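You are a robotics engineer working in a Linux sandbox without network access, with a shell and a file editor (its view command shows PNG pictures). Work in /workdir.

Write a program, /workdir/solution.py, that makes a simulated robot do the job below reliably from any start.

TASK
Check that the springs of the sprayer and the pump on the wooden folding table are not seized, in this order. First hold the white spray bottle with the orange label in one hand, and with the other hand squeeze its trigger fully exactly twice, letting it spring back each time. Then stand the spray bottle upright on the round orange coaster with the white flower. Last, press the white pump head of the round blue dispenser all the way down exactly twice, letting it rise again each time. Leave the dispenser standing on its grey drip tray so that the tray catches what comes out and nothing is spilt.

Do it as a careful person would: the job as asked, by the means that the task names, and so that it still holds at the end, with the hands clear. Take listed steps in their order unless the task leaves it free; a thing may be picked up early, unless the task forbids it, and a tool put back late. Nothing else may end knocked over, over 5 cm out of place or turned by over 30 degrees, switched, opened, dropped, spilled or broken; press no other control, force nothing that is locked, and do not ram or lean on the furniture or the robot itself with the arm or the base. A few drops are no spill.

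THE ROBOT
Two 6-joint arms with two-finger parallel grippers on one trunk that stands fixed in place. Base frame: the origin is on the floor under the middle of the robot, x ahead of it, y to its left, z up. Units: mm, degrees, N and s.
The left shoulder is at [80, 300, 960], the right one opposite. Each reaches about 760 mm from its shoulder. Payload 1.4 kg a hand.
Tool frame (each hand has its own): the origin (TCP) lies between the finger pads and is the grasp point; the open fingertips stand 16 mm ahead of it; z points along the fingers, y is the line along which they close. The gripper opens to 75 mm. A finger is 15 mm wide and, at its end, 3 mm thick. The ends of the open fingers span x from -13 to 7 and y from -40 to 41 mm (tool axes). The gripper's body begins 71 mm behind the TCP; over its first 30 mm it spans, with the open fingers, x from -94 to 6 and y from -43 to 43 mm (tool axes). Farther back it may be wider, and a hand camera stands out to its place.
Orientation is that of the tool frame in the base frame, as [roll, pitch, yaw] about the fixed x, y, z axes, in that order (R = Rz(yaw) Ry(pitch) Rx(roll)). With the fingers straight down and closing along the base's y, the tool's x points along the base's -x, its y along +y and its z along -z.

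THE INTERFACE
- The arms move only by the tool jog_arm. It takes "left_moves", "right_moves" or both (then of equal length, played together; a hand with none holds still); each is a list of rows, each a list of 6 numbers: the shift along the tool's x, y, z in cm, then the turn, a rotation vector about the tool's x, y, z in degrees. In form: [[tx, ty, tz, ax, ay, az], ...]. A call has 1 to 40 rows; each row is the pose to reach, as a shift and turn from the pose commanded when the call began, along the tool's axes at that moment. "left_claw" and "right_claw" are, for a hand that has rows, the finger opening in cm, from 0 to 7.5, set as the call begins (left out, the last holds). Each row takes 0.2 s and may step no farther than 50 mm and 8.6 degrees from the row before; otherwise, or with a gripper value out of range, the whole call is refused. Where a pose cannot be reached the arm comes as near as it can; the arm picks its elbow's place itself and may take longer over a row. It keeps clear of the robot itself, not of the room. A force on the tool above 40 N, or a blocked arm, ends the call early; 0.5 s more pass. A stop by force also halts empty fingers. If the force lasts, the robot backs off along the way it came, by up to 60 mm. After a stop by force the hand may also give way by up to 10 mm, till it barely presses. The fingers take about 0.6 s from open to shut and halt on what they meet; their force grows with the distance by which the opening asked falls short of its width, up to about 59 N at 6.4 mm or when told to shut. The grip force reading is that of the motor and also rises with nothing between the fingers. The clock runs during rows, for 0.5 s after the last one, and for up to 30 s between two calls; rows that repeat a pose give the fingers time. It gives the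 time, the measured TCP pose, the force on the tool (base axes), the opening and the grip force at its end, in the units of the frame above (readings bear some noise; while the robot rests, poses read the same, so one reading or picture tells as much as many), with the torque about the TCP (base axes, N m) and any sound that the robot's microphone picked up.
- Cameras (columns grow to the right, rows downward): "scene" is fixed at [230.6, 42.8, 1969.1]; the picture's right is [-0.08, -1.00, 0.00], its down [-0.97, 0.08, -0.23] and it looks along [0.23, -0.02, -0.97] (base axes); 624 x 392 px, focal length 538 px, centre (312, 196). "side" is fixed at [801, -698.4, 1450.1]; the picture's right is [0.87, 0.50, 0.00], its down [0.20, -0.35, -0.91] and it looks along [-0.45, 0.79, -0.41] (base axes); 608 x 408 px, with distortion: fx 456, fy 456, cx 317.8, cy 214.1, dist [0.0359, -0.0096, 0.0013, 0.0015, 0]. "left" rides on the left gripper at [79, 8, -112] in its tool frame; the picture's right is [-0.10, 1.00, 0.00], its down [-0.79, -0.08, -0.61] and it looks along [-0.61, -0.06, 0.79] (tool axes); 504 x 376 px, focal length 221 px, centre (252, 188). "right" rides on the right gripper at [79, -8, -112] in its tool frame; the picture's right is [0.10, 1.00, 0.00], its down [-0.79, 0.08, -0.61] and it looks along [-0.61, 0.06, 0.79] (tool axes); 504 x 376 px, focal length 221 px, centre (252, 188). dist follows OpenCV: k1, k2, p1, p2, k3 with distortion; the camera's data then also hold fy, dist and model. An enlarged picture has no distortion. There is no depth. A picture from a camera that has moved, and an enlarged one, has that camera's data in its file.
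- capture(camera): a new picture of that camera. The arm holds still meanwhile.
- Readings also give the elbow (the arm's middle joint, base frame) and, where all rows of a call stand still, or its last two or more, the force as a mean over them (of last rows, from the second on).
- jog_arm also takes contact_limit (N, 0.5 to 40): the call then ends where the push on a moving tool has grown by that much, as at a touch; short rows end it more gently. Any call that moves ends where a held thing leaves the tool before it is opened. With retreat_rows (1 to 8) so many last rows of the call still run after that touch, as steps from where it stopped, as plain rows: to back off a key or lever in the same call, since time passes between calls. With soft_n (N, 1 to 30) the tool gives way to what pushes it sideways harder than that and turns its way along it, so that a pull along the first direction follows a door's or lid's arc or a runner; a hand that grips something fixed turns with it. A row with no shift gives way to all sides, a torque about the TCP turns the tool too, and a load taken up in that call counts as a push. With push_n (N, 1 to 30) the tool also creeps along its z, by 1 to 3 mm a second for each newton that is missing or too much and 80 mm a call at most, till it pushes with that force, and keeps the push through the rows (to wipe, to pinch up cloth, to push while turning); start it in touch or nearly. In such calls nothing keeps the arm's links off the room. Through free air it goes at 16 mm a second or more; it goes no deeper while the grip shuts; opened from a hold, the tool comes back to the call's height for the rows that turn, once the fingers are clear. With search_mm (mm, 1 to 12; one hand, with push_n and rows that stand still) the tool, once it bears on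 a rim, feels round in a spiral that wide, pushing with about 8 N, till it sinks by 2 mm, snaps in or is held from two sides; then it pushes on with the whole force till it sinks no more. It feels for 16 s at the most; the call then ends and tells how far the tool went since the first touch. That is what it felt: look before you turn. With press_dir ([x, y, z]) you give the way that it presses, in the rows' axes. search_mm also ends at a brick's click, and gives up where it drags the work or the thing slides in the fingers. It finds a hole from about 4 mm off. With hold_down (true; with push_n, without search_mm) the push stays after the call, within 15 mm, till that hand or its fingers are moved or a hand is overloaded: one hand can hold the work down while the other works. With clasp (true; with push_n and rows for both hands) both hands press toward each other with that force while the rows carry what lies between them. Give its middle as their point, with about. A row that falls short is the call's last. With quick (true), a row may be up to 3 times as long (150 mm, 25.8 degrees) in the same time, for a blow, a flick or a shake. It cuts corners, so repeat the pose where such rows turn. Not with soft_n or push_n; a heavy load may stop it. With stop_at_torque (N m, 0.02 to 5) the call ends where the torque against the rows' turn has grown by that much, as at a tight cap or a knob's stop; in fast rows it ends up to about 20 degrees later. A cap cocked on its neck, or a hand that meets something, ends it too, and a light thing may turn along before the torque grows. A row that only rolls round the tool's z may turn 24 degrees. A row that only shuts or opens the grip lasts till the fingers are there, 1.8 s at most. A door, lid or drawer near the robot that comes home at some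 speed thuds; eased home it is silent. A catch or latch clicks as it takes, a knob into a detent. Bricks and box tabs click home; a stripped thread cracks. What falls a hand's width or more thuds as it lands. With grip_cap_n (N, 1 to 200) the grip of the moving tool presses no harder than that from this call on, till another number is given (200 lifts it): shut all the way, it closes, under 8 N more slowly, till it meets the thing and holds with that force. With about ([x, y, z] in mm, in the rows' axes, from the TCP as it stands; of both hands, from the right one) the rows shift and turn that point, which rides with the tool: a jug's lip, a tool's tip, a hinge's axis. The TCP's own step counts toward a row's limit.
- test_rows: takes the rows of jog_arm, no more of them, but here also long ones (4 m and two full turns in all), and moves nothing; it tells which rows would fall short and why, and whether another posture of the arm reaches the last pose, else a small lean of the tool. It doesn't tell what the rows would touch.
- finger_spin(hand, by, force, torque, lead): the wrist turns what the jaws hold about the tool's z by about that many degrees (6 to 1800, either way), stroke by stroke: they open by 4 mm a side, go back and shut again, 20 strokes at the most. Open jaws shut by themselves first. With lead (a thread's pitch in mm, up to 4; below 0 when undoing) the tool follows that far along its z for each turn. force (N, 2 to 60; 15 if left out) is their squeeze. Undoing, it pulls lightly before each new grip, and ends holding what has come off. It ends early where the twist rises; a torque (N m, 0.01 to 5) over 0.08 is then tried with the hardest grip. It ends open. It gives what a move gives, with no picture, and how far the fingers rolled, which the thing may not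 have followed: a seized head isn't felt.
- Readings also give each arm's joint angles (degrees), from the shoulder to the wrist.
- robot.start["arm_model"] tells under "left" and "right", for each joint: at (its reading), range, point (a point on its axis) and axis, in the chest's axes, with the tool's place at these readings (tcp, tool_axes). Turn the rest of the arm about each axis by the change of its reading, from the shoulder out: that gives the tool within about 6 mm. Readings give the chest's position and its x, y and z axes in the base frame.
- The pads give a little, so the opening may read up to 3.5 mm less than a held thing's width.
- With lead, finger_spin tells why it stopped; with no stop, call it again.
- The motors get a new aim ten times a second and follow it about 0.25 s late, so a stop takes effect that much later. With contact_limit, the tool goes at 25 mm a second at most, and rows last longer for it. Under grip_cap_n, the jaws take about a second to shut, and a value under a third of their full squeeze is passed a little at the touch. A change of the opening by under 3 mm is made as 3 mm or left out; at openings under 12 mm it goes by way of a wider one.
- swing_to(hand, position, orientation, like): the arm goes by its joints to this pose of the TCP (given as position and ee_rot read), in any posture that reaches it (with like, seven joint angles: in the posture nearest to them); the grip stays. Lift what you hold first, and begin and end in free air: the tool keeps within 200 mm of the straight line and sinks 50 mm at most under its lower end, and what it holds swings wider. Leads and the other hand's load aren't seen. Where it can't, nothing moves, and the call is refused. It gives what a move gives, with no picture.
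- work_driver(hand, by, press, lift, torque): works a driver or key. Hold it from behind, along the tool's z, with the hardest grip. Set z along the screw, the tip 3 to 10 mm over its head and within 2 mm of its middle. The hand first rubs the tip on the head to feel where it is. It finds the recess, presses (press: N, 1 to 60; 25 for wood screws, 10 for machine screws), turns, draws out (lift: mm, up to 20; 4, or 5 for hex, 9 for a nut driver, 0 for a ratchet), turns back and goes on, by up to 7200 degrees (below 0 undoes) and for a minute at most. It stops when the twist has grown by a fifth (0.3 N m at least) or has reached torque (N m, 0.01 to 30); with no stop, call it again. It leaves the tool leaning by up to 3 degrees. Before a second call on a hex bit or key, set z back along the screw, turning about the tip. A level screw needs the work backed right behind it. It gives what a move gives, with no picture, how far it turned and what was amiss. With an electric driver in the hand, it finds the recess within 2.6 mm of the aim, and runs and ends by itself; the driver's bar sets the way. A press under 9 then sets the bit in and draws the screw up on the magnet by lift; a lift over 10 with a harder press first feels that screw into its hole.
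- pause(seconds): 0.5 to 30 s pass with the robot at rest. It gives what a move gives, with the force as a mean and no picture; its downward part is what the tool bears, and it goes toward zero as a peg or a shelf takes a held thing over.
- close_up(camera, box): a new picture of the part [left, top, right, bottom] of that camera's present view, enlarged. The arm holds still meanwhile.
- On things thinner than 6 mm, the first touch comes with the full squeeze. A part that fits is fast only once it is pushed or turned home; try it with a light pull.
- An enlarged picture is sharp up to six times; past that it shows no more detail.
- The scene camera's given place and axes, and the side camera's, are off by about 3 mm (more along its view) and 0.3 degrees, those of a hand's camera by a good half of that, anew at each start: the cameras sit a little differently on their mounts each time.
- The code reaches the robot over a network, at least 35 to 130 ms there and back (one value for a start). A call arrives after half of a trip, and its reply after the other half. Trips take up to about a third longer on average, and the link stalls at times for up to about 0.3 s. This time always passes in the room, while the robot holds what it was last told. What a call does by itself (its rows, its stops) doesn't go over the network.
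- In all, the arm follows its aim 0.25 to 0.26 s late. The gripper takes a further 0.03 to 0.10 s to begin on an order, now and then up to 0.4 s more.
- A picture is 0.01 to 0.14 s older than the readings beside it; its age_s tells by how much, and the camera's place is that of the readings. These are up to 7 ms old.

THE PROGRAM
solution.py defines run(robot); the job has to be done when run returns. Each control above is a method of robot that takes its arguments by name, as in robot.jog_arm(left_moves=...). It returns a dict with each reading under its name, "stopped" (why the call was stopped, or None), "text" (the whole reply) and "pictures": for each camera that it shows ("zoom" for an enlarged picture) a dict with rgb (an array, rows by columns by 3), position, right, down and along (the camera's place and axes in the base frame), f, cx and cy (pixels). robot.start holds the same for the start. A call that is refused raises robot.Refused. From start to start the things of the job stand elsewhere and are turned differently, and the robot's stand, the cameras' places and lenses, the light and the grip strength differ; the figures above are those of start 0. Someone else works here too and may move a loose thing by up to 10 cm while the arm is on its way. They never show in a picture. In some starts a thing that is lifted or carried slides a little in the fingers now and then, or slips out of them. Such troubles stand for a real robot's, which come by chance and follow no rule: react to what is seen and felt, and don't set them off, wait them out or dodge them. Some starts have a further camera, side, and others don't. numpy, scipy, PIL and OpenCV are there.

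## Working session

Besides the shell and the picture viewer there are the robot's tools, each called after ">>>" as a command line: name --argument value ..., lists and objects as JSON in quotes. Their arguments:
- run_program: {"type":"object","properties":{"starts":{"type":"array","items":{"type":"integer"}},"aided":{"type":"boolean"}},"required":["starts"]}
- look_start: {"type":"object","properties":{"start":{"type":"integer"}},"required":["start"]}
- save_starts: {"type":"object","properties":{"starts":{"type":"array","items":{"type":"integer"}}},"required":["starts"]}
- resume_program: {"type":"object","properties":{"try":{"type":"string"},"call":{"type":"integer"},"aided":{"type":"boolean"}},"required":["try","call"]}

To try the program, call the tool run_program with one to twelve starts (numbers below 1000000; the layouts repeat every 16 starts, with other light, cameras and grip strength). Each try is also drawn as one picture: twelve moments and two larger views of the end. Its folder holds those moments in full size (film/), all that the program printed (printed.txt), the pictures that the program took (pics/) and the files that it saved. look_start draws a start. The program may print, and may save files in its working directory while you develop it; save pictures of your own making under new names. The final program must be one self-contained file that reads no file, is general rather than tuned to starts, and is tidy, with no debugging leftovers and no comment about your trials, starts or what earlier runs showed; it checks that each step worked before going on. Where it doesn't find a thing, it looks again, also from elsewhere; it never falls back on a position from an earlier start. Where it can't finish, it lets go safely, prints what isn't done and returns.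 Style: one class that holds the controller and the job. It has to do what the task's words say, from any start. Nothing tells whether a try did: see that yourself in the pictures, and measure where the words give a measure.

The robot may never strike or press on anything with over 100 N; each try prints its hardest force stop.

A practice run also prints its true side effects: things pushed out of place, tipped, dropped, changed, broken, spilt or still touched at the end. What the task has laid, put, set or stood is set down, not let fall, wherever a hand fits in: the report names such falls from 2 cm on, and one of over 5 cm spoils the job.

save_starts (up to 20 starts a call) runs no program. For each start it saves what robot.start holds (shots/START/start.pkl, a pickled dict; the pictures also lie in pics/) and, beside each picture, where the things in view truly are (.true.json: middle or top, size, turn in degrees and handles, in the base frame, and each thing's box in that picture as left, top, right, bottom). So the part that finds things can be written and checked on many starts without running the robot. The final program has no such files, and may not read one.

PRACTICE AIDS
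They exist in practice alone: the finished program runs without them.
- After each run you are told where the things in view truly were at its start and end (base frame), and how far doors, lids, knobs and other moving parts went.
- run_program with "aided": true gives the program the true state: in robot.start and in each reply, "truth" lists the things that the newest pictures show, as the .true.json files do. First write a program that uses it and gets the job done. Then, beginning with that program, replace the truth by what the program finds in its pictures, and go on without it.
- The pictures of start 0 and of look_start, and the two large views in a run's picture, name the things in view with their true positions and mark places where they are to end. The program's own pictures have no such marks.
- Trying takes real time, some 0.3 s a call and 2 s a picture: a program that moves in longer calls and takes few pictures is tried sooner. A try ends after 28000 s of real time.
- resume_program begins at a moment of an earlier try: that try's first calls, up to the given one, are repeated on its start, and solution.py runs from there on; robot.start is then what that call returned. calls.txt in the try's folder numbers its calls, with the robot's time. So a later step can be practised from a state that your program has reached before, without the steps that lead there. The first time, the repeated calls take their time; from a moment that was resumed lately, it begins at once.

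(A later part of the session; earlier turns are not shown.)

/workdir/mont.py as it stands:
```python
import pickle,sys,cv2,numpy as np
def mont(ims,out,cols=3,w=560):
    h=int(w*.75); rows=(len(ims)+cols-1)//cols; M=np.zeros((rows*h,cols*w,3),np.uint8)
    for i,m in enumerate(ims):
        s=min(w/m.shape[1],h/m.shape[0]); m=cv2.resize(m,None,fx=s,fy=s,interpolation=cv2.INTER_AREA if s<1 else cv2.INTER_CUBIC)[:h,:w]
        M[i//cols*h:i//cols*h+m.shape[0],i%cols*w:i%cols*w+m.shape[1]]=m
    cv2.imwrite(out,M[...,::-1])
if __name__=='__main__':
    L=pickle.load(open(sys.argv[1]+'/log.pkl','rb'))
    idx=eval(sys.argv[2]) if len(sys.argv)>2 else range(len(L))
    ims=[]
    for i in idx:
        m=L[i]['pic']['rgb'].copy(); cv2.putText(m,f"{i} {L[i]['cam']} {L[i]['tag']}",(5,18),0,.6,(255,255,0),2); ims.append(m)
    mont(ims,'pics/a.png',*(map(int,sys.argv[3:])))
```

```bash
cd /workdir && sed -n 418,710p src/b_job.py; cat src/z_dev.py; cat mk.sh; cat sm.py; cat lg.sh; cat show.py
```

```text
    # ------------------------------------------------------------ the bottle

    def held(self):
        return chain(self.pose("right"), self.load)

    def upright(self, place, heading):
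        """The held bottle's pose, upright at a place, when the hand has this heading."""
        return place, turn((heading - self.heading("right") + heading_of(self.held()[1][:, 0])) * UP)

    def carry(self, pose, within=None, speed=20.0, force=None):
        self.move("right", chain(pose, invert(self.load)), within, speed, force)

    def look_in_hand(self):
        """Sees how the bottle now sits in the right hand."""
        picture = self.picture("right")
        ways = freedom((1, 4, 1), (5, 1, 5), self.held(), self.pose("right"))
        pose, met, _ = fit(self.corrected("right", picture), BOTTLE, self.held(), ways, True)
        if met < 0.5 or self.width("right") < 20:
            raise RuntimeError("the bottle is not in the right hand as it was")
        self.things["bottle"], self.load = pose, chain(invert(self.pose("right")), pose)
        return picture

    def grasp(self, lane, opening, low, high):
        """Takes the bottle at the end of a lane, where it is between low and high thick, and lifts it."""
        pose, self.opening = self.things["bottle"], opening
        self.fingers("right", opening)
        self.travel("right", lane[0])
        self.confirm("bottle")
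        self.sight("right", BOTTLE, pose, wide=True)
        self.move("right", lane[1], speed=15)
        self.sight("right", BOTTLE, pose)
        self.enter("right", BOTTLE, pose, lane)
        if not low < self.fingers("right", 0, grip_cap_n=35) < high:
            raise RuntimeError("the right hand missed the bottle")
        self.load = chain(invert(self.pose("right")), pose)
        self.carry(shifted(pose, CARRY * UP), 6, force=6.5)

    def set_down(self, pose):
        """Lowers the bottle, hands its weight over and lets go."""
        self.carry(pose, speed=8)
        weight = self.borne("right")
        for part in (0.65, 0.3, 0):
            place = np.r_[pose[0][:2], min(pose[0][2], self.held()[0][2])]
            self.carry((place, pose[1]), force=part * weight)
        self.things["bottle"], self.load = (np.r_[self.held()[0][:2], pose[0][2]], pose[1]), None
        self.fingers("right", self.opening)

    def turn_bottle(self, lane):
        """Takes the bottle by its neck and stands it so that its body can be gripped."""
        pose, heading = self.things["bottle"], heading_of(lane[0][1][:, 2])
        self.grasp(lane, 5.0, 20, 38)
        goals = [(abs(angle) + 6 * rank, place, angle)
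                 for rank, place in enumerate(self.places()) for angle in range(-90, 91, 10)]
        for _, place, angle in sorted(goals, key=lambda goal: goal[0]):
            goal = place, turn(angle * UP) @ pose[1]
            if self.can_lift(self.neck_lane(goal, heading + angle), 9, 20) and self.body_lane(goal, 13, 35):
                self.carry(shifted(goal, CARRY * UP))
                self.set_down(goal)
                return
        raise RuntimeError("there is no place to turn the bottle in")

    def present_bottle(self):
        """Holds the bottle where the left hand can get at its trigger; gives that hand's heading."""
        for place in self.places():
            for heading in (55, 45, 65, 35, 75, 25):
                pose = self.upright(place + CARRY * UP, heading)
                if (self.room("right", [chain(pose, invert(self.load))], margin=8) > 25
                        and self.room("left", self.trigger_lane(pose, heading - 90), margin=10) > 35):
                    self.carry(pose, 8)
                    return heading - 90
        raise RuntimeError("there is no place where both hands reach the bottle")

    def trigger_pull(self, pose):
        """By how many degrees the left camera sees the trigger pulled."""
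        picture = self.sight("left", BOTTLE_BODY, pose)
        picture["covers"].append((BOTTLE_BODY, pose))
        pivot = chain(pose, (TRIGGER_PIVOT, np.eye(3)))
        halfway = chain(pivot, chain((np.zeros(3), turn([0, -10, 0])), (-TRIGGER_PIVOT, np.eye(3))))
        return 10 - 10 * fit(picture, TRIGGER, halfway, freedom((0, 10, 0), (0, 0, 0), halfway, pivot), True)[2][0]

    def squeeze(self, pose):
        """Pinches the trigger against the collar, with the hand following it halfway, and lets it go."""
        follow = 8 * pose[1][:, 0]
        width = self.fingers("left", 0, follow, grip_cap_n=42)
        self.fingers("left", OPEN, -follow)
        if not 36 < width < 56:
            raise RuntimeError("the trigger was not pulled all the way")
        self.squeezes += 1

    def work_trigger(self):
        heading = self.present_bottle()
        self.look_in_hand()
        lane = self.trigger_lane(self.held(), heading)
        self.fingers("left", OPEN)
        self.travel("left", lane[0])
        self.sight("left", BOTTLE, self.held(), wide=True)
        self.move("left", lane[1], speed=15)
        self.sight("left", BOTTLE, self.held())
        self.creep("left", lane[1], lane[2])
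        for _ in range(7):
            self.look_in_hand()
            pose = self.held()
            lane = self.trigger_lane(pose, heading)
            if self.trigger_pull(pose) > 6:
                raise RuntimeError("the trigger has not sprung back")
            if self.squeezes == 2:
                self.move("left", lane[0], speed=15)
                self.travel("left", HOME["left"])
                return
            self.move("left", lane[2], 2, speed=5)
            self.creep("left", lane[2], lane[3])
            self.sight("left", BOTTLE_BODY, pose)
            self.note(0, placed(invert(pose), self.pose("left")[0]) - (-14, 0, 201))
            if gap(self.pose("left"), lane[3])[0] < 6:
                self.squeeze(pose)
            self.creep("left", lane[3], lane[2])
        raise RuntimeError("the left fingers do not get round the trigger")

    def stand_bottle(self):
        coaster, start = self.things["coaster"], self.held()
        goal = self.upright(coaster[0] + 5 * UP, heading_of(coaster[0] - self.arms["right"]["points"][0]))
        self.carry(shifted(goal, 15 * UP), 8, 25)
        picture = self.look_in_hand()
        try:
            self.sight("right", COASTER, coaster, True, picture, [(BOTTLE, self.held())])
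        except RuntimeError:
            self.carry(start)
            raise
        self.carry(shifted(goal, 10 * UP), 5)
        self.set_down(goal)

    def on_coaster(self):
        return np.linalg.norm((self.things["bottle"][0] - self.things["coaster"][0])[:2]) < 20

    def work_bottle(self):
        pose = self.things["bottle"]
        heading = min((wrap(heading_of(pose[1][:, 1]) + side) for side in (0, 180)), key=lambda a: abs(a - 20))
        lane, neck = self.body_lane(pose, 7, 20), self.neck_lane(pose, heading)
        if lane is None and self.can_lift(neck, 2, 10):
            self.turn_bottle(neck)
            return
        lane = lane or self.body_lane(pose, 0.5, 3)
        if lane is None:
            raise RuntimeError("the bottle cannot be reached")
        self.grasp(lane, OPEN, 48, 64)
        self.look_in_hand()
        if self.squeezes < 2:
            self.work_trigger()
        self.stand_bottle()

    # ------------------------------------------------------------ the pump

    def slide_dispenser(self, pose):
        """Leans on the dispenser harder and harder, and watches that it slides straight along the rims."""
        camera, seen = next(((name, found) for name in ("scene", "side") if name in self.cameras
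                             for found in [self.measure("dispenser", pose, name)] if found), (None, None))
        if seen is None:
            raise RuntimeError("the dispenser is hidden")
        start, command = invert(seen), self.command["left"]
        lead = self.give("left", self.joints["left"], -pose[1][:, 0])
        self.eased = True
        for force in np.arange(3, 9, 0.25):
            self.jog("left", np.linspace(self.command["left"], command + force * lead, 4)[1:])
            seen = self.measure("dispenser", seen, camera)
            self.note(force, seen and placed(start, seen[0]))
            if seen is None or (abs(placed(start, seen[0])[:2]) > (8, 0.4)).any():
                break
        self.jog("left", np.linspace(self.command["left"], command, 6)[1:])

    def ease_back(self):
        """The spout ends above the tray's rim: slides the dispenser a little back so that it is over the tray."""
        pose = self.things["dispenser"]
        lane = self.foot_lane(pose)
        if lane is None:
            self.eased = True
            return
        self.error["left"] = np.r_[self.error["left"][:6], 0, 0, 0]
        self.fingers("left", 0)
        self.travel("left", lane[0])
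        self.confirm("dispenser")
        self.sight("left", DISPENSER_ON_TRAY, pose, wide=True)
        self.move("left", lane[1], speed=15)
        self.sight("left", DISPENSER_ON_TRAY, pose)
        self.enter("left", DISPENSER_ON_TRAY, pose, lane)
        self.creep("left", lane[2], shifted(lane[2], -8 * pose[1][:, 0]))
        self.picture("left")
        self.slide_dispenser(pose)
        self.creep("left", shifted(lane[2], 3 * UP), lane[1])
        self.move("left", lane[0])

    def head_is_up(self, pose):
        picture = self.sight("left", DISPENSER, pose)
        up, down = (fit(picture, PUMP_HEAD, shifted(pose, -depth * UP), freedom((0, 0, 1.5), (1, 1, 1)))[1]
                    for depth in (0, PUMP_STROKE))
        return up > min(0.6, down)

    def pump_depth(self, pose):
        """How far below the top of the risen head the left camera sees the fingertips."""
        unloaded = self.error["left"]
        self.sight("left", DISPENSER_BODY, pose, wide=True)
        height = placed(self.pose("left"), FINGERTIP)[2]
        self.error["left"] = unloaded
        return pose[0][2] + PUMP_TOP - height

    def press(self, pose, above):
        """Presses the head down, sees that it is at the bottom and lets it rise."""
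        bottom = shifted(above, -36 * UP)
        most = min(26, self.strength(self.joints["left"]))
        self.relax("left")
        self.move("left", shifted(above, -13 * UP), speed=4, force=0)
        self.presses += 1
        try:
            self.move("left", bottom, speed=30, force=-min(19.5, most))
            depth = self.pump_depth(pose)
            if depth < PUMP_STROKE - 2:
                self.move("left", bottom, force=-most)
                depth = self.pump_depth(pose)
        finally:
            self.move("left", shifted(above, 5 * UP), force=0)
        if not PUMP_STROKE - 6 < depth < PUMP_STROKE + 10:
            self.presses -= 1
            raise RuntimeError("the pump head has not gone all the way down")

    def work_pump(self):
        pose = self.things["dispenser"]
        self.error["left"] = np.r_[self.error["left"][:6], 0, 0, 0]
        lane = self.pump_lane(pose)
        self.fingers("left", 0)
        self.travel("left", lane[0])
        self.confirm("dispenser")
        self.sight("left", DISPENSER, pose, wide=True)
        while True:
            self.move("left", lane[1], speed=15)
            if not self.head_is_up(pose):
                raise RuntimeError("the pump head has not risen")
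            if self.presses == 2:
                break
            self.enter("left", DISPENSER, pose, lane)
            self.press(pose, lane[2])
        self.move("left", lane[0])

    # ------------------------------------------------------------ the whole job

    def clear_hands(self):
        """Stands down what is still held and takes both hands home."""
        for hand in HOME:
            if hand == "right" and self.load is not None and self.width(hand) > 20:
                self.set_down(self.upright(np.r_[self.held()[0][:2], TABLE], self.heading(hand)))
            if gap(self.pose(hand), HOME[hand])[0] > 40:
                if hand == "right" and self.width(hand) < 10 * self.opening - 5:
                    self.load = None
                    self.fingers(hand, self.opening)
                self.withdraw(hand)

    def undone(self):
        parts = {"squeezing the trigger twice": self.squeezes == 2,
                 "standing the bottle on the coaster": len(self.things) == len(THINGS) and self.on_coaster(),
                 "pressing the pump twice": self.presses == 2}
        return [part for part, done in parts.items() if not done]

    def run(self):
        for hand in HOME:
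            self.move(hand, shifted(self.pose(hand), (-10, 0, 110)), speed=40)
            self.move(hand, HOME[hand], speed=45)
        for _ in range(STEPS):
            try:
                self.clear_hands()
                for name in THINGS:
                    self.find(name)
                if self.squeezes < 2 or not self.on_coaster():
                    self.work_bottle()
                elif not self.eased:
                    self.ease_back()
                elif self.presses < 2:
                    self.work_pump()
                else:
                    print("The job is done.")
                    return
            except (RuntimeError, self.robot.Refused) as trouble:
                print(f"Trying again: {trouble}.")
        self.clear_hands()
        print("Not done:", ", ".join(self.undone()) or "the last check")


def run(robot):
    Job(robot).run()


import pickle, traceback, sys, time
LOG = []; MOVES = []; TXT = open('dev.txt', 'w'); _fit = fit
def say(*a): print(*a, file=TXT, flush=True)
_print = print
def print(*a, **k):
    _print(*a, **k)
    if 'file' not in k: _print('!!!', *a, file=TXT, flush=True)
def r1(v): return np.round(np.asarray(v, float), 1).tolist()
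def fit(picture, shape, guess, ways, wide=False):
    out = _fit(picture, shape, guess, ways, wide)
    if LOG:
        rim = outline(shape, out[0], picture)
        LOG[-1]['fits'].append(dict(px=project(picture, placed(out[0], rim[0]))[0], col=rim[2], met=out[1], guess=guess, pose=out[0], ways=ways, wide=wide, kind=len(shape['parts']),
                                    cam={k: v for k, v in picture.items() if k not in ('rgb', 'maps')}))
    say('      fit#%d %s met %.2f' % (len(LOG) - 1, sys._getframe(1).f_code.co_name, out[1]), 'd', r1(out[0][0] - guess[0]), r1(turn_of(out[0][1] @ guess[1].T)), '|x| %.1f' % np.linalg.norm(out[2]))
    return out
def who():
    f = sys._getframe(2); n = []
    while f and len(n) < 4:
        if f.f_code.co_name not in ('jog', 'picture', 'run', 'move', 'glide', 'carry', 'work', 'attempt', '<genexpr>', '<listcomp>', 'g'): n.append(f.f_code.co_name)
        if f.f_code.co_name == 'run': break
        f = f.f_back
    return '<'.join(n[:2])
class Dev(Job):
    T = {}; S = {}; calls = 0
    def tell(self, reply):
        self.calls += 1
        for t in reply.get('truth', []):
            n = t['name']; v = r1(t['centre']) + [t.get('yaw'), t.get('tilt'), t.get('now')]
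            if any(k in n for k in ('spray', 'coaster', 'detergent', 'odds')) and self.T.get(n) != v:
                if 'trigger' in n or 'pump' in n:
                    if abs((self.T.get(n, [0])[-1] or 0) - (v[-1] or 0)) > 1.5: say('        TRUE', n, v[-1])
                elif n not in self.S or np.abs(np.subtract(self.S[n], v[:5])).max() > 2: say('        TRUE', n[:14], v[:5]); self.S[n] = v[:5]
                self.T[n] = v
    def jog(self, hand, command, *a, **k):
        before = (self.command[hand], self.joints[hand])
        out = super().jog(hand, command, *a, **k); s = self.state; p = self.pose(hand)
        say('%3d %5.1f %s %s' % (self.calls + 1, s['time'], hand[0].upper(), who()), r1(p[0]), 'h%.0f t%.1f' % (heading_of(p[1][:, 2]), -np.degrees(np.arcsin(p[1][2, 2]))),
            'b%.1f' % self.borne(hand), 'F', np.round(s[hand + '_force']).astype(int).tolist(), 'w', s[hand + '_gripper_width'], s[hand + '_finger_force'], out or '', s.get('sound') or '')
        MOVES.append(dict(hand=hand, who=who(), rows=np.array(command), before=before, joints=self.joints[hand], trail=self.trail[hand], load=self.load is not None, time=s['time'], F=s[hand + '_force'], stop=out))
        self.tell(s); return out
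    def picture(self, camera, *a, **k):
        p = super().picture(camera, *a, **k)
        LOG.append(dict(cam=camera, tag=who(), pic={k: v for k, v in p.items() if k != 'maps'}, fits=[], T=dict(self.T), things=dict(self.things), load=self.load,
                        poses={h: self.pose(h) for h in HOME}, read={h: self.reading(h) for h in HOME}, joints=dict(self.joints), error=dict(self.error)))
        return p
    def trigger_pull(self, *a):
        v = super().trigger_pull(*a); say('      PULL', r1(v), 'true', self.T.get('stain spray trigger', [0])[-1]); return v
    def head_is_up(self, *a):
        v = super().head_is_up(*a); say('      UP', v, 'true', self.T.get('detergent pump', [0])[-1]); return v
    def note(self, force, gone):
        say('   PUSH', force, None if gone is None else np.round(gone, 2).tolist())
    def clear_hands(self):
        say('=== CLEAR'); super().clear_hands()
    def pump_depth(self, *a):
        v = super().pump_depth(*a); say('      DEPTH', r1(v), 'true', self.T.get('detergent pump', [0])[-1], 'b%.1f' % self.borne('left'), 'most %.1f' % self.strength(self.joints['left'])); return v
class Wrap:
    def __init__(s, r): s.r = r; s.start = r.start; s.Refused = r.Refused; s.job = None
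    def __getattr__(s, n):
        def g(**k):
            o = getattr(s.r, n)(**k)
            if n != 'jog_arm': s.job.tell(o)
            return o
        return g
def run(robot):
    w = Wrap(robot); w.job = j = Dev(w); j.tell(robot.start); j.calls = 0; t0 = time.process_time()
    try: j.run()
    except Exception: say(traceback.format_exc()); print(traceback.format_exc().splitlines()[-1])
    def myrun(): j.picture('scene', placed(j.things['dispenser'], [(60, -70, 0), (170, 70, 0)]))
    if 'dispenser' in j.things: myrun()
    say('cpu', time.process_time() - t0)
    pickle.dump(LOG, open('log.pkl', 'wb')); pickle.dump(MOVES, open('moves.pkl', 'wb'))
#!/bin/sh
cd /workdir
if [ "$1" = final ]; then cat src/a_vision.py src/b_job.py > solution.py; else cat src/a_vision.py src/b_job.py src/z_dev.py > solution.py; fi
cat src/a_vision.py src/b_job.py > core.py
python -c "import core"
import sys,glob,re,os,numpy as np
for d in sorted(glob.glob('runs/'+sys.argv[1]+'*'),key=lambda s:int(s.split('start')[1])):
    if not os.path.exists(d+'/dev.txt'): print(d,'no log'); continue
    t=open(d+'/dev.txt').read(); L=t.splitlines()
    trig=[l.split()[-1] for l in L if 'TRUE stain spray trigger' in l]; pump=[l.split()[-1] for l in L if 'TRUE detergent pump' in l]
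    W=[re.search(r' w (\S+) (\S+)',l).groups() for l in L if 'fingers<squeeze' in l][::2]
    last=lambda k:([re.search(r'\[(.*)\]',l).group(1) for l in L if 'TRUE '+k+' [' in l] or ['0,0'])[-1]
    b,c=eval(last('stain spray')),eval(last('orange felt co'))
    T=[l.split()[1] for l in L if re.match(r' *\d+ +[\d.]+ [LR] ',l)]
    print(d[5:],'t',T[-1],'trig',' '.join(trig),'w',' '.join(a for a,_ in W),'| pull',' '.join(l.split()[1] for l in L if 'PULL' in l),'| pump',' '.join(pump),'dep',' '.join(l.split()[1] for l in L if 'DEPTH' in l),'| off',round(b[0]-c[0]),round(b[1]-c[1]),'tilt',b[-1])
    for l in L:
        if l.startswith('!!!') and 'job is done' not in l or 'Error' in l: print('     ',l[:150])
    m={}
    for l in L:
        r=re.search(r'fit#(\d+) (\w+) met (\S+)',l)
        if r: k=(r.group(2),r.group(1)); m[k]=max(m.get(k,0),float(r.group(3)))
    print('      low:',' '.join(f'{k[0][:7]}#{k[1]}={v}' for k,v in m.items() if v<0.6 and k[0]!='trigger_pull'))
    P=[(float(l.split()[1]),eval(l.split(None,2)[2])) for l in L if l.startswith('   PUSH')]
    print('      in:',[np.round(g,0).astype(int).tolist() for f,g in P if f==0],'nudge',[(f,g and g[:2]) for f,g in P if f>0][-1:],'maxdrift',max([abs(g[1]) for f,g in P if f>0 and g] or [0]),'disp',last('detergent disp'),'tray',last('odds and ends ')[:12])
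#!/bin/sh
# lg.sh RUN PATTERN N : log from the first line matching PATTERN, N lines, short fits
cut -c1-140 runs/$1/dev.txt | grep -v '^  File\|^    [a-z~]\|^ *~\|^Traceback' | awk -v p="$2" '$0~p{f=1} f' | sed 's/  */ /g; s/<work_[a-z]*//' | head -${3:-60}
import pickle,sys,cv2,numpy as np,glob
from mont import mont
def img(e,i,fit=True):
    m=cv2.resize(e['pic']['rgb'],None,fx=2,fy=2,interpolation=cv2.INTER_CUBIC)
    if e['fits'] and fit:
        f=e['fits'][-1]
        for u,c in zip((f['px'].clip(-999,9999)+.5)*2-.5,f['col']): cv2.circle(m,tuple(int(a*16) for a in u),24,[(255,0,255),(0,255,0),(255,255,0),(0,0,255)][c],-1,cv2.LINE_AA,4)
    if e['cam'] in('left','right'): m=m[::-1,::-1].copy()
    cv2.putText(m,f"{i} {e['cam']} {e['tag'][:28]} "+('%.2f'%e['fits'][-1]['met'] if e['fits'] else ''),(5,34),0,1.2,(255,255,0),3); return m
if __name__=='__main__':
    L=pickle.load(open(sorted(glob.glob('runs/'+sys.argv[1]))[-1]+'/log.pkl','rb'))
    idx=eval(sys.argv[2]) if len(sys.argv)>2 else range(len(L))
    mont([img(L[i],i) for i in idx],'pics/a.png',*(map(int,sys.argv[3:])))
```

```bash
cd /workdir && ls runs | tail -8; ./lg.sh 026_start24 'present_bottle' 110
```

```text
024_start7
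025_start9
026_start18
026_start21
026_start23
026_start24
026_start27
026_start29
 56 71.5 R present_bottle [612.8, -11.9, 951.3] h55 t25.1 b8.4 F [11, 4, -7] w 56.6 33.3 
 TRUE stain spray [621.0, -2.0, 1024.0, 54.0, 3]
 fit#16 look_in_hand met 0.86 d [-0.4, 0.2, -0.6] [0.3, -0.0, 0.2] |x| 0.4
 58 73.4 L fingers [328.7, 339.0, 1107.1] h-0 t23.0 b0.1 F [1, -1, 2] w 75.0 0.1 
 59 76.0 L travel [508.6, 59.8, 1112.2] h-35 t6.4 b-0.2 F [-7, 2, -4] w 75.0 0.0 
 fit#17 sight met 0.95 d [18.0, -1.9, 5.0] [-0.5, -1.1, -0.1] |x| 1.5
 fit#17 sight met 0.95 d [17.9, -1.9, 5.0] [-0.5, -1.0, -0.1] |x| 1.5
 fit#17 sight met 0.95 d [0.5, -0.1, -0.2] [0.0, -0.0, -0.1] |x| 0.2
 fit#17 sight met 0.95 d [0.5, -0.1, -0.2] [0.0, -0.0, -0.1] |x| 0.2
 61 78.5 L work_trigger [550.4, 28.8, 1096.0] h-35 t6.9 b-0.1 F [-8, 4, -3] w 75.0 0.1 
 fit#18 sight met 0.86 d [-0.1, -1.8, 2.3] [-0.0, -0.3, -0.2] |x| 0.4
 fit#18 sight met 0.86 d [-0.1, -1.8, 2.2] [-0.0, -0.3, -0.2] |x| 0.4
 63 80.2 L creep [558.6, 22.7, 1094.8] h-35 t7.0 b0.1 F [-5, 3, -1] w 75.0 0.0 
 64 81.1 L creep [566.5, 18.0, 1096.3] h-35 t6.5 b0.0 F [-4, 4, -1] w 75.0 0.0 
 65 82.1 L creep [575.6, 12.2, 1099.4] h-35 t6.2 b-0.0 F [-5, 3, -1] w 75.0 0.0 
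 66 83.1 L creep [582.0, 7.3, 1097.4] h-35 t6.3 b-0.2 F [-8, 6, -3] w 75.0 0.0 
 fit#19 look_in_hand met 0.86 d [0.1, 0.1, 0.1] [0.0, -0.0, 0.0] |x| 0.1
 fit#20 sight met 0.95 d [1.1, -0.7, 1.1] [-0.2, -0.1, -0.1] |x| 0.5
 fit#20 sight met 0.95 d [1.1, -0.7, 1.2] [-0.2, -0.1, -0.1] |x| 0.5
 fit#20 trigger_pull met 0.41 d [-27.1, -38.2, -15.1] [-9.2, 6.5, 0.1] |x| 1.1
 PULL -1.3 true -0.0
 69 84.5 L work_trigger [581.4, 8.0, 1095.3] h-35 t6.8 b-0.1 F [-5, 3, -1] w 75.0 0.0 
 70 85.7 L creep [588.8, -1.2, 1098.4] h-36 t6.7 b0.3 F [-8, 5, -3] w 75.0 0.1 
 71 86.9 L creep [597.5, -3.6, 1097.8] h-35 t6.3 b0.1 F [-7, 4, -3] w 75.0 0.1 
 72 88.1 L creep [606.4, -10.4, 1096.5] h-35 t6.8 b0.4 F [-8, 4, -2] w 75.0 0.0 
 TRUE stain spray [629.0, -10.0, 1022.0, 52.0, 4]
 fit#21 sight met 0.34 d [1.2, 1.2, 0.7] [0.0, -0.1, 0.2] |x| 0.3
 fit#21 sight met 0.34 d [0.4, 0.9, 0.1] [-0.2, 0.1, 0.2] |x| 0.4
!!! Trying again: the left hand does not see what it is going to.
=== CLEAR
 74 90.4 L withdraw<clear_hands [526.0, 44.9, 1101.9] h-35 t6.8 b0.1 F [6, -4, 2] w 75.0 0.1 
 TRUE stain spray [625.0, -3.0, 1023.0, 53.0, 4]
 75 92.8 L travel<withdraw [340.3, 339.9, 1115.8] h-0 t20.3 b-0.1 F [1, -2, -1] w 75.0 0.1 
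 76 93.9 R set_down<clear_hands [615.4, -11.5, 943.2] h53 t25.0 b8.6 F [4, 2, -4] w 56.6 33.1 
 TRUE stain spray [624.0, -1.0, 1017.0, 53.0, 3]
 77 94.9 R set_down<clear_hands [615.5, -11.6, 941.6] h53 t24.5 b4.8 F [4, 1, -1] w 56.6 32.6 
 78 95.8 R set_down<clear_hands [615.3, -11.7, 939.7] h53 t24.5 b1.6 F [6, 2, 2] w 56.6 32.8 
 79 96.6 R set_down<clear_hands [615.0, -12.1, 939.0] h53 t24.6 b-0.8 F [1, 0, 0] w 56.6 32.7 
 80 98.6 R fingers<set_down [613.7, -13.8, 936.2] h53 t25.5 b-0.0 F [-1, 0, 0] w 74.5 0.1 
 TRUE stain spray [621.0, -6.0, 1015.0, 53.0, 0]
 81 100.6 R withdraw<clear_hands [555.0, -89.1, 939.5] h53 t25.7 b0.1 F [6, 2, -1] w 74.5 0.0 
 82 103.3 R travel<withdraw [340.1, -342.0, 1110.8] h-1 t21.2 b0.2 F [1, 2, -2] w 74.5 0.0 
 fit#22 measure met 0.86 d [-2.3, -2.1, 0.0] [0.0, 0.0, -0.3] |x| 0.4
 fit#23 measure met 0.98 d [0.0, -0.1, 0.0] [0.0, 0.0, 0.0] |x| 0.0
 fit#24 measure met 0.81 d [0.0, 0.0, 0.0] [0.0, 0.0, -0.0] |x| 0.0
 86 105.8 R fingers<grasp [340.2, -342.0, 1110.9] h-1 t21.2 b0.1 F [0, 1, -1] w 74.5 0.2 
 87 108.3 R travel<grasp [524.8, -133.5, 991.7] h53 t26.3 b-1.6 F [-8, -2, -2] w 74.5 0.2 
 fit#25 measure met 0.87 d [-0.0, -0.0, 0.0] [0.0, 0.0, -0.0] |x| 0.0
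 fit#26 sight met 0.86 d [-0.3, 4.6, -0.4] [-0.3, 0.2, 1.0] |x| 0.9
 fit#26 sight met 0.84 d [0.2, 5.5, 0.0] [-0.3, 0.2, 1.1] |x| 1.0
 fit#26 sight met 0.84 d [0.5, 0.8, 0.5] [0.0, 0.0, 0.1] |x| 0.4
 fit#26 sight met 0.85 d [0.5, 0.8, 0.5] [0.0, 0.0, 0.1] |x| 0.4
 90 111.3 R grasp [561.8, -84.2, 933.7] h53 t28.6 b0.1 F [-7, -3, 0] w 74.5 0.2 
 fit#27 sight met 0.77 d [-1.3, -3.1, -2.0] [-0.1, 0.2, 0.0] |x| 0.9
 fit#27 sight met 0.85 d [0.4, -0.7, 2.2] [0.2, 0.0, 0.0] |x| 0.7
 92 113.2 R creep<enter [572.5, -71.4, 939.6] h53 t26.7 b-0.2 F [-10, -3, -1] w 74.5 0.1 
 93 114.1 R creep<enter [576.1, -63.8, 936.0] h53 t27.2 b-0.1 F [-2, -2, 0] w 74.5 0.1 
 94 115.3 R creep<enter [583.6, -55.9, 936.5] h53 t27.1 b0.1 F [-7, -2, 0] w 74.5 0.0 
 95 116.5 R creep<enter [589.1, -46.8, 935.6] h53 t27.1 b0.2 F [-5, -2, -1] w 74.5 0.0 
 96 117.7 R creep<enter [595.1, -38.4, 932.9] h53 t27.0 b0.1 F [-5, -2, 0] w 74.5 0.1 
 97 118.8 R creep<enter [601.8, -30.2, 933.9] h53 t27.1 b0.3 F [-12, -4, -2] w 74.5 0.0 
 98 120.0 R creep<enter [608.0, -22.2, 932.9] h53 t26.8 b0.1 F [-7, -3, -1] w 74.5 0.1 
 99 121.2 R creep<enter [614.9, -13.4, 929.4] h53 t26.8 b-0.3 F [-6, -3, 0] w 74.5 0.0 
100 123.3 R fingers<grasp [615.6, -12.9, 929.0] h53 t27.0 b0.1 F [-7, -3, 0] w 56.8 31.0 
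101 124.7 R grasp [614.0, -14.9, 938.3] h53 t28.5 b7.9 F [2, 0, -11] w 56.8 31.7 
 TRUE stain spray [621.0, -6.0, 1020.0, 53.0, 2]
102 125.5 R grasp [615.8, -12.3, 944.3] h53 t27.2 b8.3 F [8, 2, -10] w 56.8 31.3 
 TRUE stain spray [622.0, -5.0, 1025.0, 53.0, 1]
 fit#28 look_in_hand met 0.87 d [0.1, -1.4, -0.2] [1.3, -0.8, -0.3] |x| 1.2
104 126.5 R present_bottle [618.2, -11.5, 950.2] h55 t28.1 b8.1 F [-10, -3, -9] w 56.8 31.9 
 TRUE stain spray [623.0, -1.0, 1033.0, 55.0, 2]
 fit#29 look_in_hand met 0.86 d [0.2, 0.5, 0.7] [0.5, -0.2, -0.3] |x| 0.4
106 128.4 L fingers [340.4, 339.9, 1115.9] h-0 t20.3 b-0.0 F [1, -2, -3] w 75.0 0.0 
107 130.9 L travel [507.6, 59.8, 1112.0] h-35 t6.4 b0.0 F [-5, 2, -1] w 75.0 0.0 
 fit#30 sight met 0.97 d [2.7, 5.0, -1.1] [0.3, -0.6, -0.2] |x| 0.7
 fit#30 sight met 0.97 d [2.7, 5.0, -1.1] [0.3, -0.6, -0.2] |x| 0.7
 fit#30 sight met 0.97 d [0.1, 0.0, -0.1] [-0.0, -0.0, -0.0] |x| 0.2
 fit#30 sight met 0.97 d [0.1, 0.0, -0.1] [-0.0, -0.0, -0.0] |x| 0.2
109 133.3 L work_trigger [551.1, 24.4, 1100.7] h-36 t6.2 b0.2 F [-6, 3, -1] w 75.0 0.1 
 fit#31 sight met 0.91 d [0.9, -2.1, 3.3] [0.1, -0.4, -0.1] |x| 0.8
 fit#31 sight met 0.91 d [0.9, -2.2, 3.4] [0.0, -0.4, -0.1] |x| 0.8
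111 134.9 L creep [561.9, 21.0, 1105.1] h-36 t5.4 b0.0 F [-4, 2, 0] w 75.0 0.1 
112 135.9 L creep [567.4, 14.5, 1102.1] h-35 t5.6 b-0.2 F [-5, 4, -2] w 75.0 0.0 
113 136.9 L creep [572.9, 9.0, 1102.5] h-35 t6.2 b0.1 F [-3, 2, 0] w 75.0 0.1 
114 138.1 L creep [582.7, 3.9, 1104.0] h-35 t5.8 b0.2 F [2, 0, 1] w 75.0 0.1 
 fit#32 look_in_hand met 0.85 d [0.1, 0.1, 0.3] [0.5, -0.2, -0.0] |x| 0.2
 fit#33 sight met 0.91 d [1.2, -1.5, 2.0] [-0.5, 0.0, 0.2] |x| 0.8
 fit#33 sight met 0.91 d [1.2, -1.5, 2.0] [-0.5, -0.0, 0.2] |x| 0.8
 fit#33 trigger_pull met 0.41 d [-27.6, -38.7, -16.3] [-9.4, 6.7, -0.0] |x| 1.2
 PULL -1.5 true -0.0
117 139.5 L work_trigger [581.6, 3.2, 1101.8] h-35 t6.1 b0.3 F [-4, 3, 2] w 75.0 0.1 
118 140.7 L creep [589.6, -2.3, 1102.2] h-36 t5.6 b-0.2 F [-9, 5, -2] w 75.0 0.1 
119 141.9 L creep [597.6, -8.8, 1100.6] h-36 t6.4 b0.1 F [-8, 4, -3] w 75.0 0.0 
 TRUE stain spray [625.0, -5.0, 1033.0, 54.0, 2]
120 143.1 L creep [605.5, -14.4, 1100.0] h-35 t6.7 b0.6 F [-13, 6, -4] w 75.0 0.2 
 TRUE stain spray [630.0, -11.0, 1032.0, 53.0, 2]
 fit#34 sight met 0.31 d [-0.4, -1.4, -1.3] [-0.1, 0.2, 0.0] |x| 0.5
 fit#34 sight met 0.31 d [-3.6, -6.3, -2.5] [-1.3, 0.8, -0.1] |x| 2.6
!!! Trying again: the left hand does not see what it is going to.
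=== CLEAR
122 145.4 L withdraw<clear_hands [525.1, 40.4, 1102.9] h-35 t6.7 b-0.2 F [6, -3, 2] w 75.0 0.0 
 TRUE stain spray [626.0, -4.0, 1032.0, 54.0, 2]
123 147.8 L travel<withdraw [340.3, 338.9, 1118.3] h0 t20.2 b0.0 F [1, -2, -4] w 75.0 0.1 
124 149.0 R set_down<clear_hands [621.6, -11.3, 933.5] h54 t29.0 b8.5 F [-10, -4, -6] w 56.8 31.5 
 TRUE stain spray [628.0, -1.0, 1017.0, 54.0, 3]
125 149.9 R set_down<clear_hands [622.3, -11.2, 933.7] h54 t28.5 b4.9 F [12, 2, -2] w 56.8 31.4 
126 151.0 R set_down<clear_hands [620.3, -11.9, 932.3] h54 t29.1 b2.2 F [6, 2, -4] w 56.8 31.6 
127 151.9 R set_down<clear_hands [620.6, -11.5, 930.6] h54 t29.8 b0.9 F [-8, -4, 2] w 56.8 31.9 
128 153.7 R fingers<set_down [621.3, -13.4, 930.9] h54 t29.7 b0.6 F [-6, -4, 1] w 74.8 0.1 
 TRUE stain spray [623.0, -1.0, 1016.0, 54.0, 2]
```

```bash
cd /workdir && python show.py 026_start24 '[20,21,33,34]' 2 800; ls runs/026_start24 runs/026_start24/film
```

```text
runs/026_start24:
calls.txt
dev.txt
film
film.png
log.pkl
moves.pkl
pics
printed.txt
solution.py

runs/026_start24/film:
00_0s.png
01_20s.png
02_58s.png
03_93s.png
04_133s.png
05_189s.png
06_239s.png
07_329s.png
08_454s.png
09_561s.png
10_656s.png
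11_735s.png
```

View /workdir/pics/a.png

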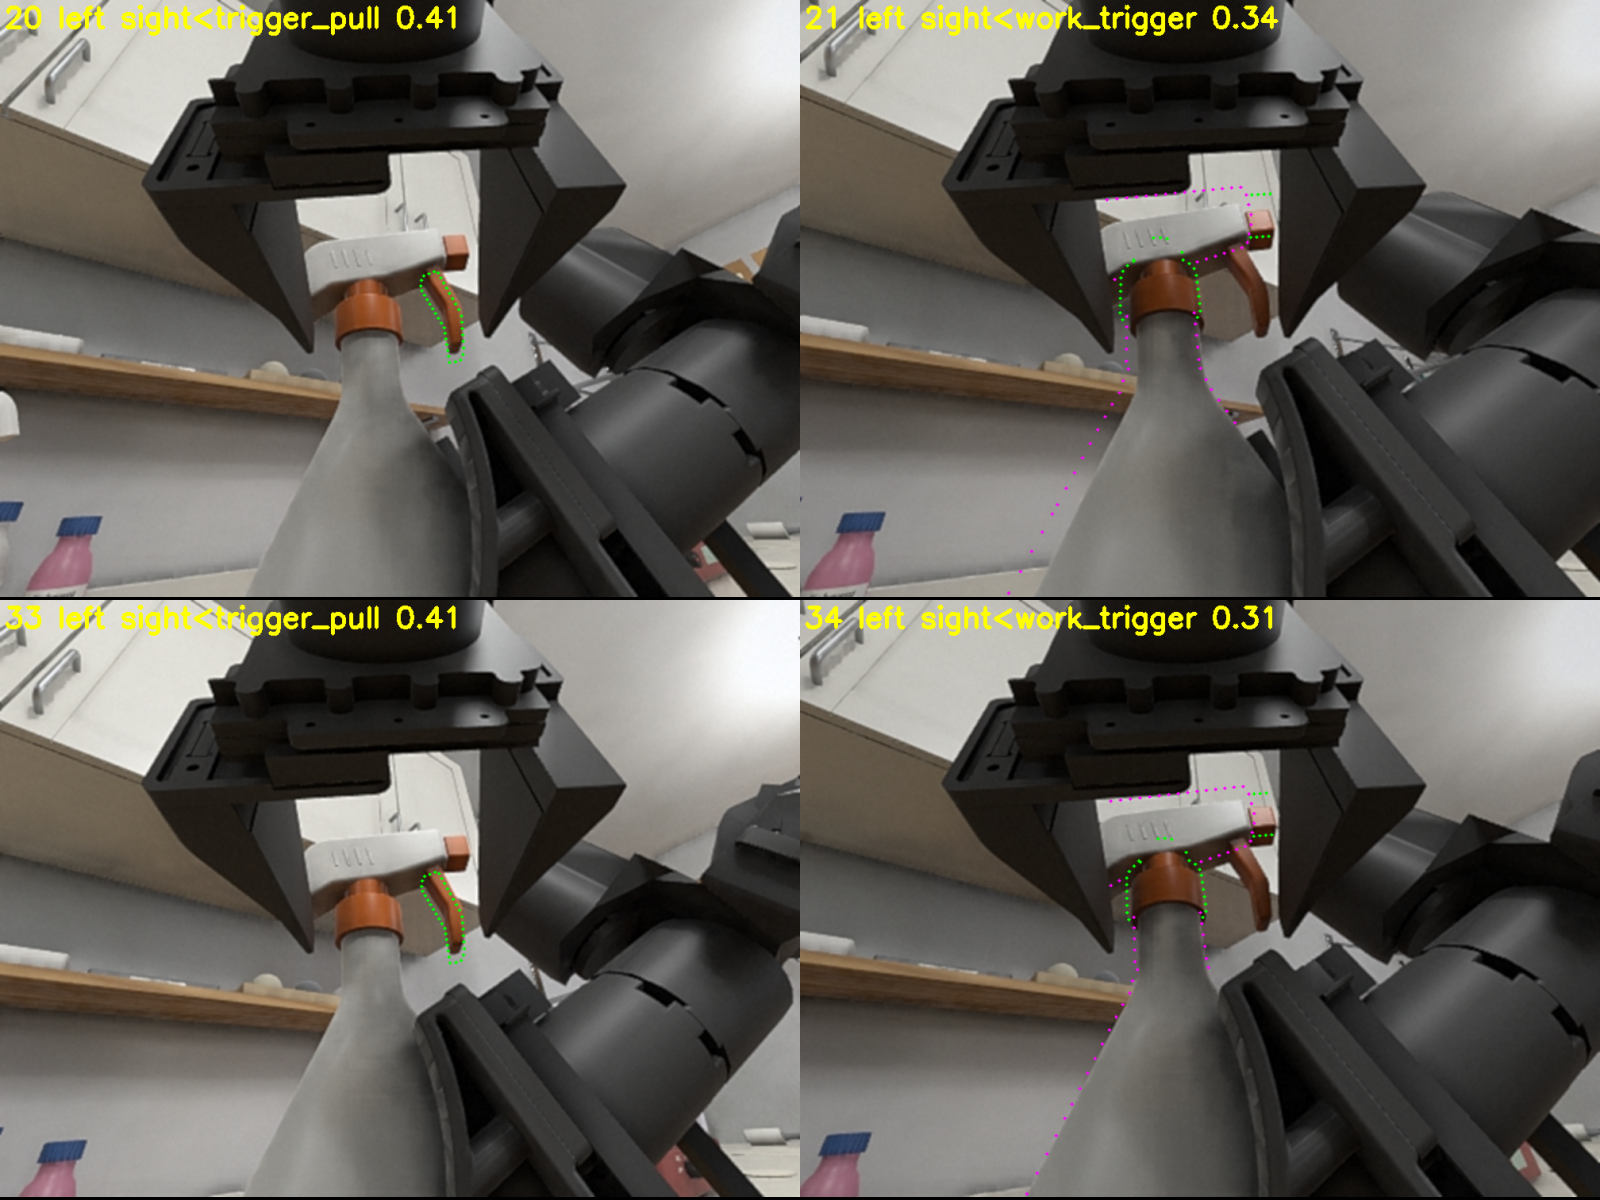

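```bash
cd /workdir && python sm.py 026 | cut -c1-260; ./lg.sh 026_start23 'present_bottle' 200 | grep -v 'fit#.*sight\|trigger_pull met' | sed -n 1,70p
```

```text
026_start18 t 254.8 trig 20.0 -0.0 20.0 -0.0 w 51.4 52.1 | pull -0.8 -1.0 -1.2 -1.0 | pump 18.0 -0.0 18.0 -0.0 dep 18.5 18.7 | off 6 3 tilt 2
      !!! Trying again: the right hand does not see what it is going to.
      low: look_in#24=0.53 sight#24=0.39
      in: [[2, 7, -6], [4, 12, 0], [3, 11, -1]] nudge [(6.0, [-12.43, 0.17])] maxdrift 0.17 disp 670.0, 142.0, 980.0, 2.0, 0 tray 670.0, 102.0
026_start21 t 196.2 trig 20.0 -0.0 20.0 -0.0 w 52.6 52.6 | pull -0.3 -0.7 -0.6 | pump 18.0 -0.0 18.0 -0.0 dep 16.9 17.2 | off 2 3 tilt 0
      low: measure#3=0.18 measure#4=0.2 measure#6=0 measure#8=0.18 measure#9=0.22
      in: [[-1, 9, 1], [-2, 8, 2]] nudge [(5.75, [-9.14, -0.15])] maxdrift 0.15 disp 559.0, 209.0, 980.0, 0.0, 0 tray 559.0, 175.0
026_start23 t 882.8 trig 20.0 -0.0 20.0 -0.0 w 52.5 52.5 | pull -1.5 -1.4 -1.9 -1.7 -1.8 -1.7 -2.1 -1.3 -1.8 -1.7 -1.6 -1.7 -1.7 -1.3 -1.4 -2.0 -1.7 -1.5 -2.0 -1.8 -1.8 -1.1 -1.3 -1.3 -1.8 -1.7 -1.6 -1.7 -0.6 -1.2 -1.4 -1.4 -1.6 -1.3 -1.5 -1.2 -2.0 -1.9 -1.6 -
      !!! Trying again: the left fingers do not get round the trigger.
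      !!! Trying again: the bottle is not in the right hand as it was.
      !!! Trying again: the left fingers do not get round the trigger.
      !!! Trying again: the left fingers do not get round the trigger.
      !!! Trying again: the left fingers do not get round the trigger.
      !!! Trying again: the left fingers do not get round the trigger.
      !!! Trying again: the left fingers do not get round the trigger.
      low: look_in#40=0.33
      in: [[1, 12, -1], [-2, 15, 0], [-1, 13, -3], [-1, 15, 0], [-3, 15, -2], [0, 16, 0], [-2, 15, -1], [1, 15, 0], [-1, 15, -2], [-1, 15, -3], [-2, 15, 1], [-3, 15, -1], [-1, 16, 1], [-2, 14, 0], [1, 14, -1], [-1, 15, -1], [-2, 14, -1], [-2, 15, -1], [-3, 15,
026_start24 t 735.2 trig 20.0 -0.0 w 52.2 | pull -1.3 -1.5 -1.7 -1.9 -2.5 -1.2 -2.5 -1.7 -1.4 -2.0 -2.9 -2.8 -1.8 -2.0 -2.2 -1.6 -1.6 | pump  dep  | off 57 243 tilt 0
      !!! Trying again: the left hand does not see what it is going to.
      !!! Trying again: the left hand does not see what it is going to.
      !!! Trying again: the left hand does not see what it is going to.
      !!! Trying again: the left hand does not see what it is going to.
      !!! Trying again: the left hand does not see what it is going to.
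      !!! Trying again: the left hand does not see what it is going to.
      !!! Trying again: the left hand does not see what it is going to.
      !!! Trying again: the left hand does not see what it is going to.
      !!! Trying again: the left hand does not see what it is going to.
      !!! Trying again: the left hand does not see what it is going to.
      !!! Trying again: the left hand does not see what it is going to.
      !!! Not done: squeezing the trigger twice, standing the bottle on the coaster, pressing the pump twice
      low: sight#21=0.34 sight#34=0.31 sight#47=0.32 sight#60=0.52 sight#63=0.3 sight#76=0.59 sight#79=0.3 sight#92=0.33 sight#108=0.58 sight#114=0.27 sight#127=0.33 sight#140=0.57 sight#143=0.41 sight#156=0.34 sight#169=0.28
      in: [[1, 15, 2], [1, 17, 3], [0, 12, -3], [0, 16, 1], [5, 18, -3], [0, 15, -1]] nudge [] maxdrift 0 disp 720.0, 240.0, 980.0, 0.0, 0 tray 720.0, 215.0
026_start27 t 197.8 trig 20.0 -0.0 20.0 -0.0 w 52.2 52.5 | pull -1.0 -0.9 -1.4 | pump 18.0 -0.0 18.0 -0.0 dep 18.6 18.4 | off 8 3 tilt 0
      low: 
      in: [[0, -11, -3], [-2, -10, -4]] nudge [(5.25, [-8.08, -0.23])] maxdrift 0.23 disp 620.0, 248.0, 980.0, -2.0, 0 tray 620.0, 215.0
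026_start29 t 191.4 trig 20.0 -0.0 20.0 -0.0 w 51.3 52.1 | pull -0.1 -0.7 -0.6 | pump 18.0 -0.0 18.0 -0.0 dep 17.8 17.8 | off 2 2 tilt 0
      low: 
      in: [[0, 9, -2], [3, 11, 3]] nudge [(5.5, [-9.11, 0.18])] maxdrift 0.18 disp 670.0, 181.0, 980.0, 0.0, 0 tray 670.0, 147.0
 29 33.8 R present_bottle [502.9, -86.1, 948.8] h55 t28.5 b8.1 F [-8, -3, -10] w 56.7 30.5 
 TRUE stain spray [509.0, -78.0, 1023.0, 54.0, 2]
 fit#10 look_in_hand met 0.78 d [-0.4, -0.8, -6.4] [0.2, -0.4, -0.9] |x| 1.6
 31 35.6 L fingers [335.0, 338.6, 1119.1] h-0 t20.7 b0.2 F [0, 0, 2] w 74.9 0.0 
 32 38.0 L travel [395.3, -14.1, 1108.3] h-35 t5.7 b-0.3 F [-3, 4, -2] w 74.9 0.1 
 34 40.8 L work_trigger [438.1, -45.0, 1095.1] h-35 t5.7 b-0.4 F [-6, 4, -2] w 74.9 0.0 
 36 42.4 L creep [443.9, -50.0, 1093.1] h-36 t6.4 b0.0 F [-4, 2, -2] w 74.9 0.0 
 37 43.6 L creep [452.6, -56.9, 1095.7] h-36 t5.6 b-0.1 F [-4, 2, -1] w 74.9 0.1 
 38 44.5 L creep [460.1, -61.7, 1092.9] h-35 t6.2 b0.1 F [-3, 3, -2] w 74.9 0.1 
 39 45.5 L creep [466.9, -66.5, 1091.2] h-35 t6.3 b0.3 F [-1, 2, 0] w 74.9 0.1 
 fit#13 look_in_hand met 0.80 d [0.1, -0.0, -0.2] [-0.1, -0.1, -0.2] |x| 0.3
 PULL -1.5 true -0.0
 42 47.2 L work_trigger [468.6, -67.0, 1097.4] h-36 t5.0 b-0.1 F [1, -2, -2] w 74.9 0.0 
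 43 48.0 L work_trigger [466.3, -67.6, 1092.8] h-36 t5.8 b-0.1 F [2, 0, -2] w 74.9 0.0 
 44 48.9 L creep [475.7, -73.2, 1085.8] h-36 t6.9 b0.4 F [-4, 2, -1] w 74.9 0.1 
 45 50.1 L creep [482.5, -78.6, 1095.6] h-36 t5.7 b0.5 F [-2, 4, -1] w 74.9 0.0 
 46 51.3 L creep [490.7, -85.9, 1093.3] h-36 t5.6 b0.4 F [-6, 4, -2] w 74.9 0.0 
 TRUE stain spray [511.0, -83.0, 1023.0, 53.0, 3]
 PUSH 0 [0.61, 12.15, -1.22]
 48 53.2 L fingers<squeeze [493.4, -77.2, 1092.2] h-36 t5.9 b0.5 F [-1, 0, 0] w 52.5 37.0 
 TRUE stain spray trigger 20.0
 49 54.8 L fingers<squeeze [490.5, -80.6, 1091.2] h-36 t5.9 b0.5 F [-3, 2, -2] w 74.9 0.1 
 TRUE stain spray [516.0, -77.0, 1022.0, 53.0, 7]
 TRUE stain spray trigger -0.0
 50 55.7 L creep [485.0, -78.4, 1096.2] h-36 t5.2 b0.2 F [5, -3, 1] w 74.9 0.1 
 51 56.9 L creep [474.0, -73.5, 1097.3] h-36 t4.9 b-0.4 F [4, -2, 0] w 74.9 0.0 
 52 58.1 L creep [465.3, -67.4, 1089.1] h-36 t6.4 b-0.2 F [6, -4, 1] w 74.9 0.0 
 fit#16 look_in_hand met 0.73 d [-1.4, -2.2, 1.3] [-2.1, 1.4, -0.3] |x| 0.8
 PULL -1.4 true -0.0
 55 60.4 L work_trigger [471.5, -62.0, 1094.9] h-36 t5.5 b-0.3 F [1, -2, -2] w 74.9 0.1 
 56 61.6 L creep [479.7, -70.2, 1087.2] h-36 t7.0 b0.4 F [-6, 4, -2] w 74.9 0.0 
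 57 62.7 L creep [487.6, -76.3, 1095.9] h-37 t5.4 b0.2 F [-3, 2, -2] w 74.9 0.0 
 58 63.7 L creep [493.4, -81.1, 1094.7] h-37 t6.0 b0.5 F [-6, 4, -2] w 74.9 0.2 
 TRUE stain spray [517.0, -80.0, 1022.0, 52.0, 7]
 PUSH 0 [-2.44, 14.84, -0.12]
 60 64.8 L creep [487.4, -76.6, 1097.1] h-37 t5.3 b0.4 F [6, -7, 1] w 74.9 0.1 
 61 66.0 L creep [478.4, -70.6, 1102.2] h-37 t4.6 b0.1 F [4, -3, 1] w 74.9 0.1 
 62 67.1 L creep [470.2, -62.8, 1096.5] h-37 t5.3 b-0.2 F [5, -3, 1] w 74.9 0.2 
 fit#19 look_in_hand met 0.78 d [-0.3, -0.4, -0.5] [-0.5, 0.4, -0.0] |x| 0.2
 PULL -1.9 true -0.0
 65 68.8 L work_trigger [474.0, -63.3, 1093.3] h-37 t5.9 b-0.1 F [3, -2, 0] w 74.9 0.0 
 66 70.0 L creep [481.8, -69.5, 1088.0] h-38 t6.5 b0.1 F [-4, 3, -1] w 74.9 0.0 
 67 71.2 L creep [489.2, -73.9, 1093.6] h-37 t6.0 b0.2 F [-4, 3, -1] w 74.9 0.1 
 68 72.3 L creep [496.9, -81.1, 1092.5] h-37 t6.1 b0.4 F [-7, 5, -2] w 74.9 0.0 
 PUSH 0 [-1.01, 13.23, -2.87]
 70 73.6 L creep [489.8, -75.1, 1093.9] h-37 t5.8 b0.4 F [3, -2, -1] w 74.9 0.0 
 71 74.6 L creep [481.0, -69.5, 1100.2] h-37 t5.0 b0.1 F [4, -3, 1] w 74.9 0.0 
 72 75.8 L creep [472.7, -62.5, 1095.6] h-37 t5.6 b-0.0 F [4, -3, 1] w 74.9 0.1 
 fit#22 look_in_hand met 0.78 d [-0.1, 0.2, 0.1] [0.1, 0.0, -0.0] |x| 0.2
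 PULL -1.7 true -0.0
 75 77.2 L work_trigger [474.7, -63.3, 1096.8] h-37 t5.4 b-0.0 F [2, -3, 0] w 74.9 0.0 
 76 78.0 L work_trigger [473.0, -63.1, 1093.3] h-37 t5.8 b-0.0 F [-1, 0, -1] w 74.9 0.2 
 77 79.1 L creep [482.4, -68.7, 1090.7] h-37 t6.2 b0.1 F [-4, 2, -2] w 74.9 0.1 
 78 80.4 L creep [490.6, -76.3, 1095.1] h-38 t5.7 b0.1 F [-7, 6, -2] w 74.9 0.1 
 79 81.4 L creep [497.2, -81.7, 1094.1] h-38 t6.2 b0.5 F [-8, 5, -2] w 74.9 0.0 
 TRUE stain spray [520.0, -83.0, 1021.0, 51.0, 7]
 PUSH 0 [-1.3, 14.93, -0.38]
 81 82.4 L creep [490.7, -77.3, 1095.4] h-37 t5.7 b0.7 F [5, -5, 1] w 74.9 0.1 
 82 83.6 L creep [482.5, -69.4, 1101.8] h-37 t4.8 b0.4 F [4, -4, 1] w 74.9 0.0 
 TRUE stain spray [517.0, -79.0, 1022.0, 52.0, 7]
 83 84.7 L creep [473.5, -64.4, 1100.1] h-38 t4.7 b-0.0 F [4, -1, -1] w 74.9 0.1 
 fit#25 look_in_hand met 0.77 d [0.1, 0.2, 0.3] [-0.2, 0.2, 0.0] |x| 0.1
 PULL -1.8 true -0.0
 86 86.4 L work_trigger [474.2, -61.9, 1091.8] h-38 t6.1 b0.1 F [4, -3, 0] w 74.9 0.2 
 87 87.1 L work_trigger [475.8, -62.0, 1100.3] h-37 t4.8 b-0.2 F [-1, 0, -2] w 74.9 0.0 
 88 88.1 L work_trigger [473.8, -61.6, 1090.2] h-37 t6.2 b-0.1 F [0, 0, 2] w 74.9 0.0 
 89 88.9 L work_trigger [474.7, -61.9, 1092.9] h-37 t5.5 b-0.4 F [0, -2, 0] w 74.9 0.0 
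 90 90.0 L creep [481.4, -69.6, 1088.5] h-38 t6.5 b-0.1 F [-4, 4, -2] w 74.9 0.1 
 91 91.2 L creep [489.6, -75.1, 1094.3] h-38 t6.1 b0.3 F [-3, 2, 0] w 74.9 0.0 
 92 92.4 L creep [495.8, -81.4, 1093.6] h-38 t6.2 b0.6 F [-6, 3, 0] w 74.9 0.2 
```

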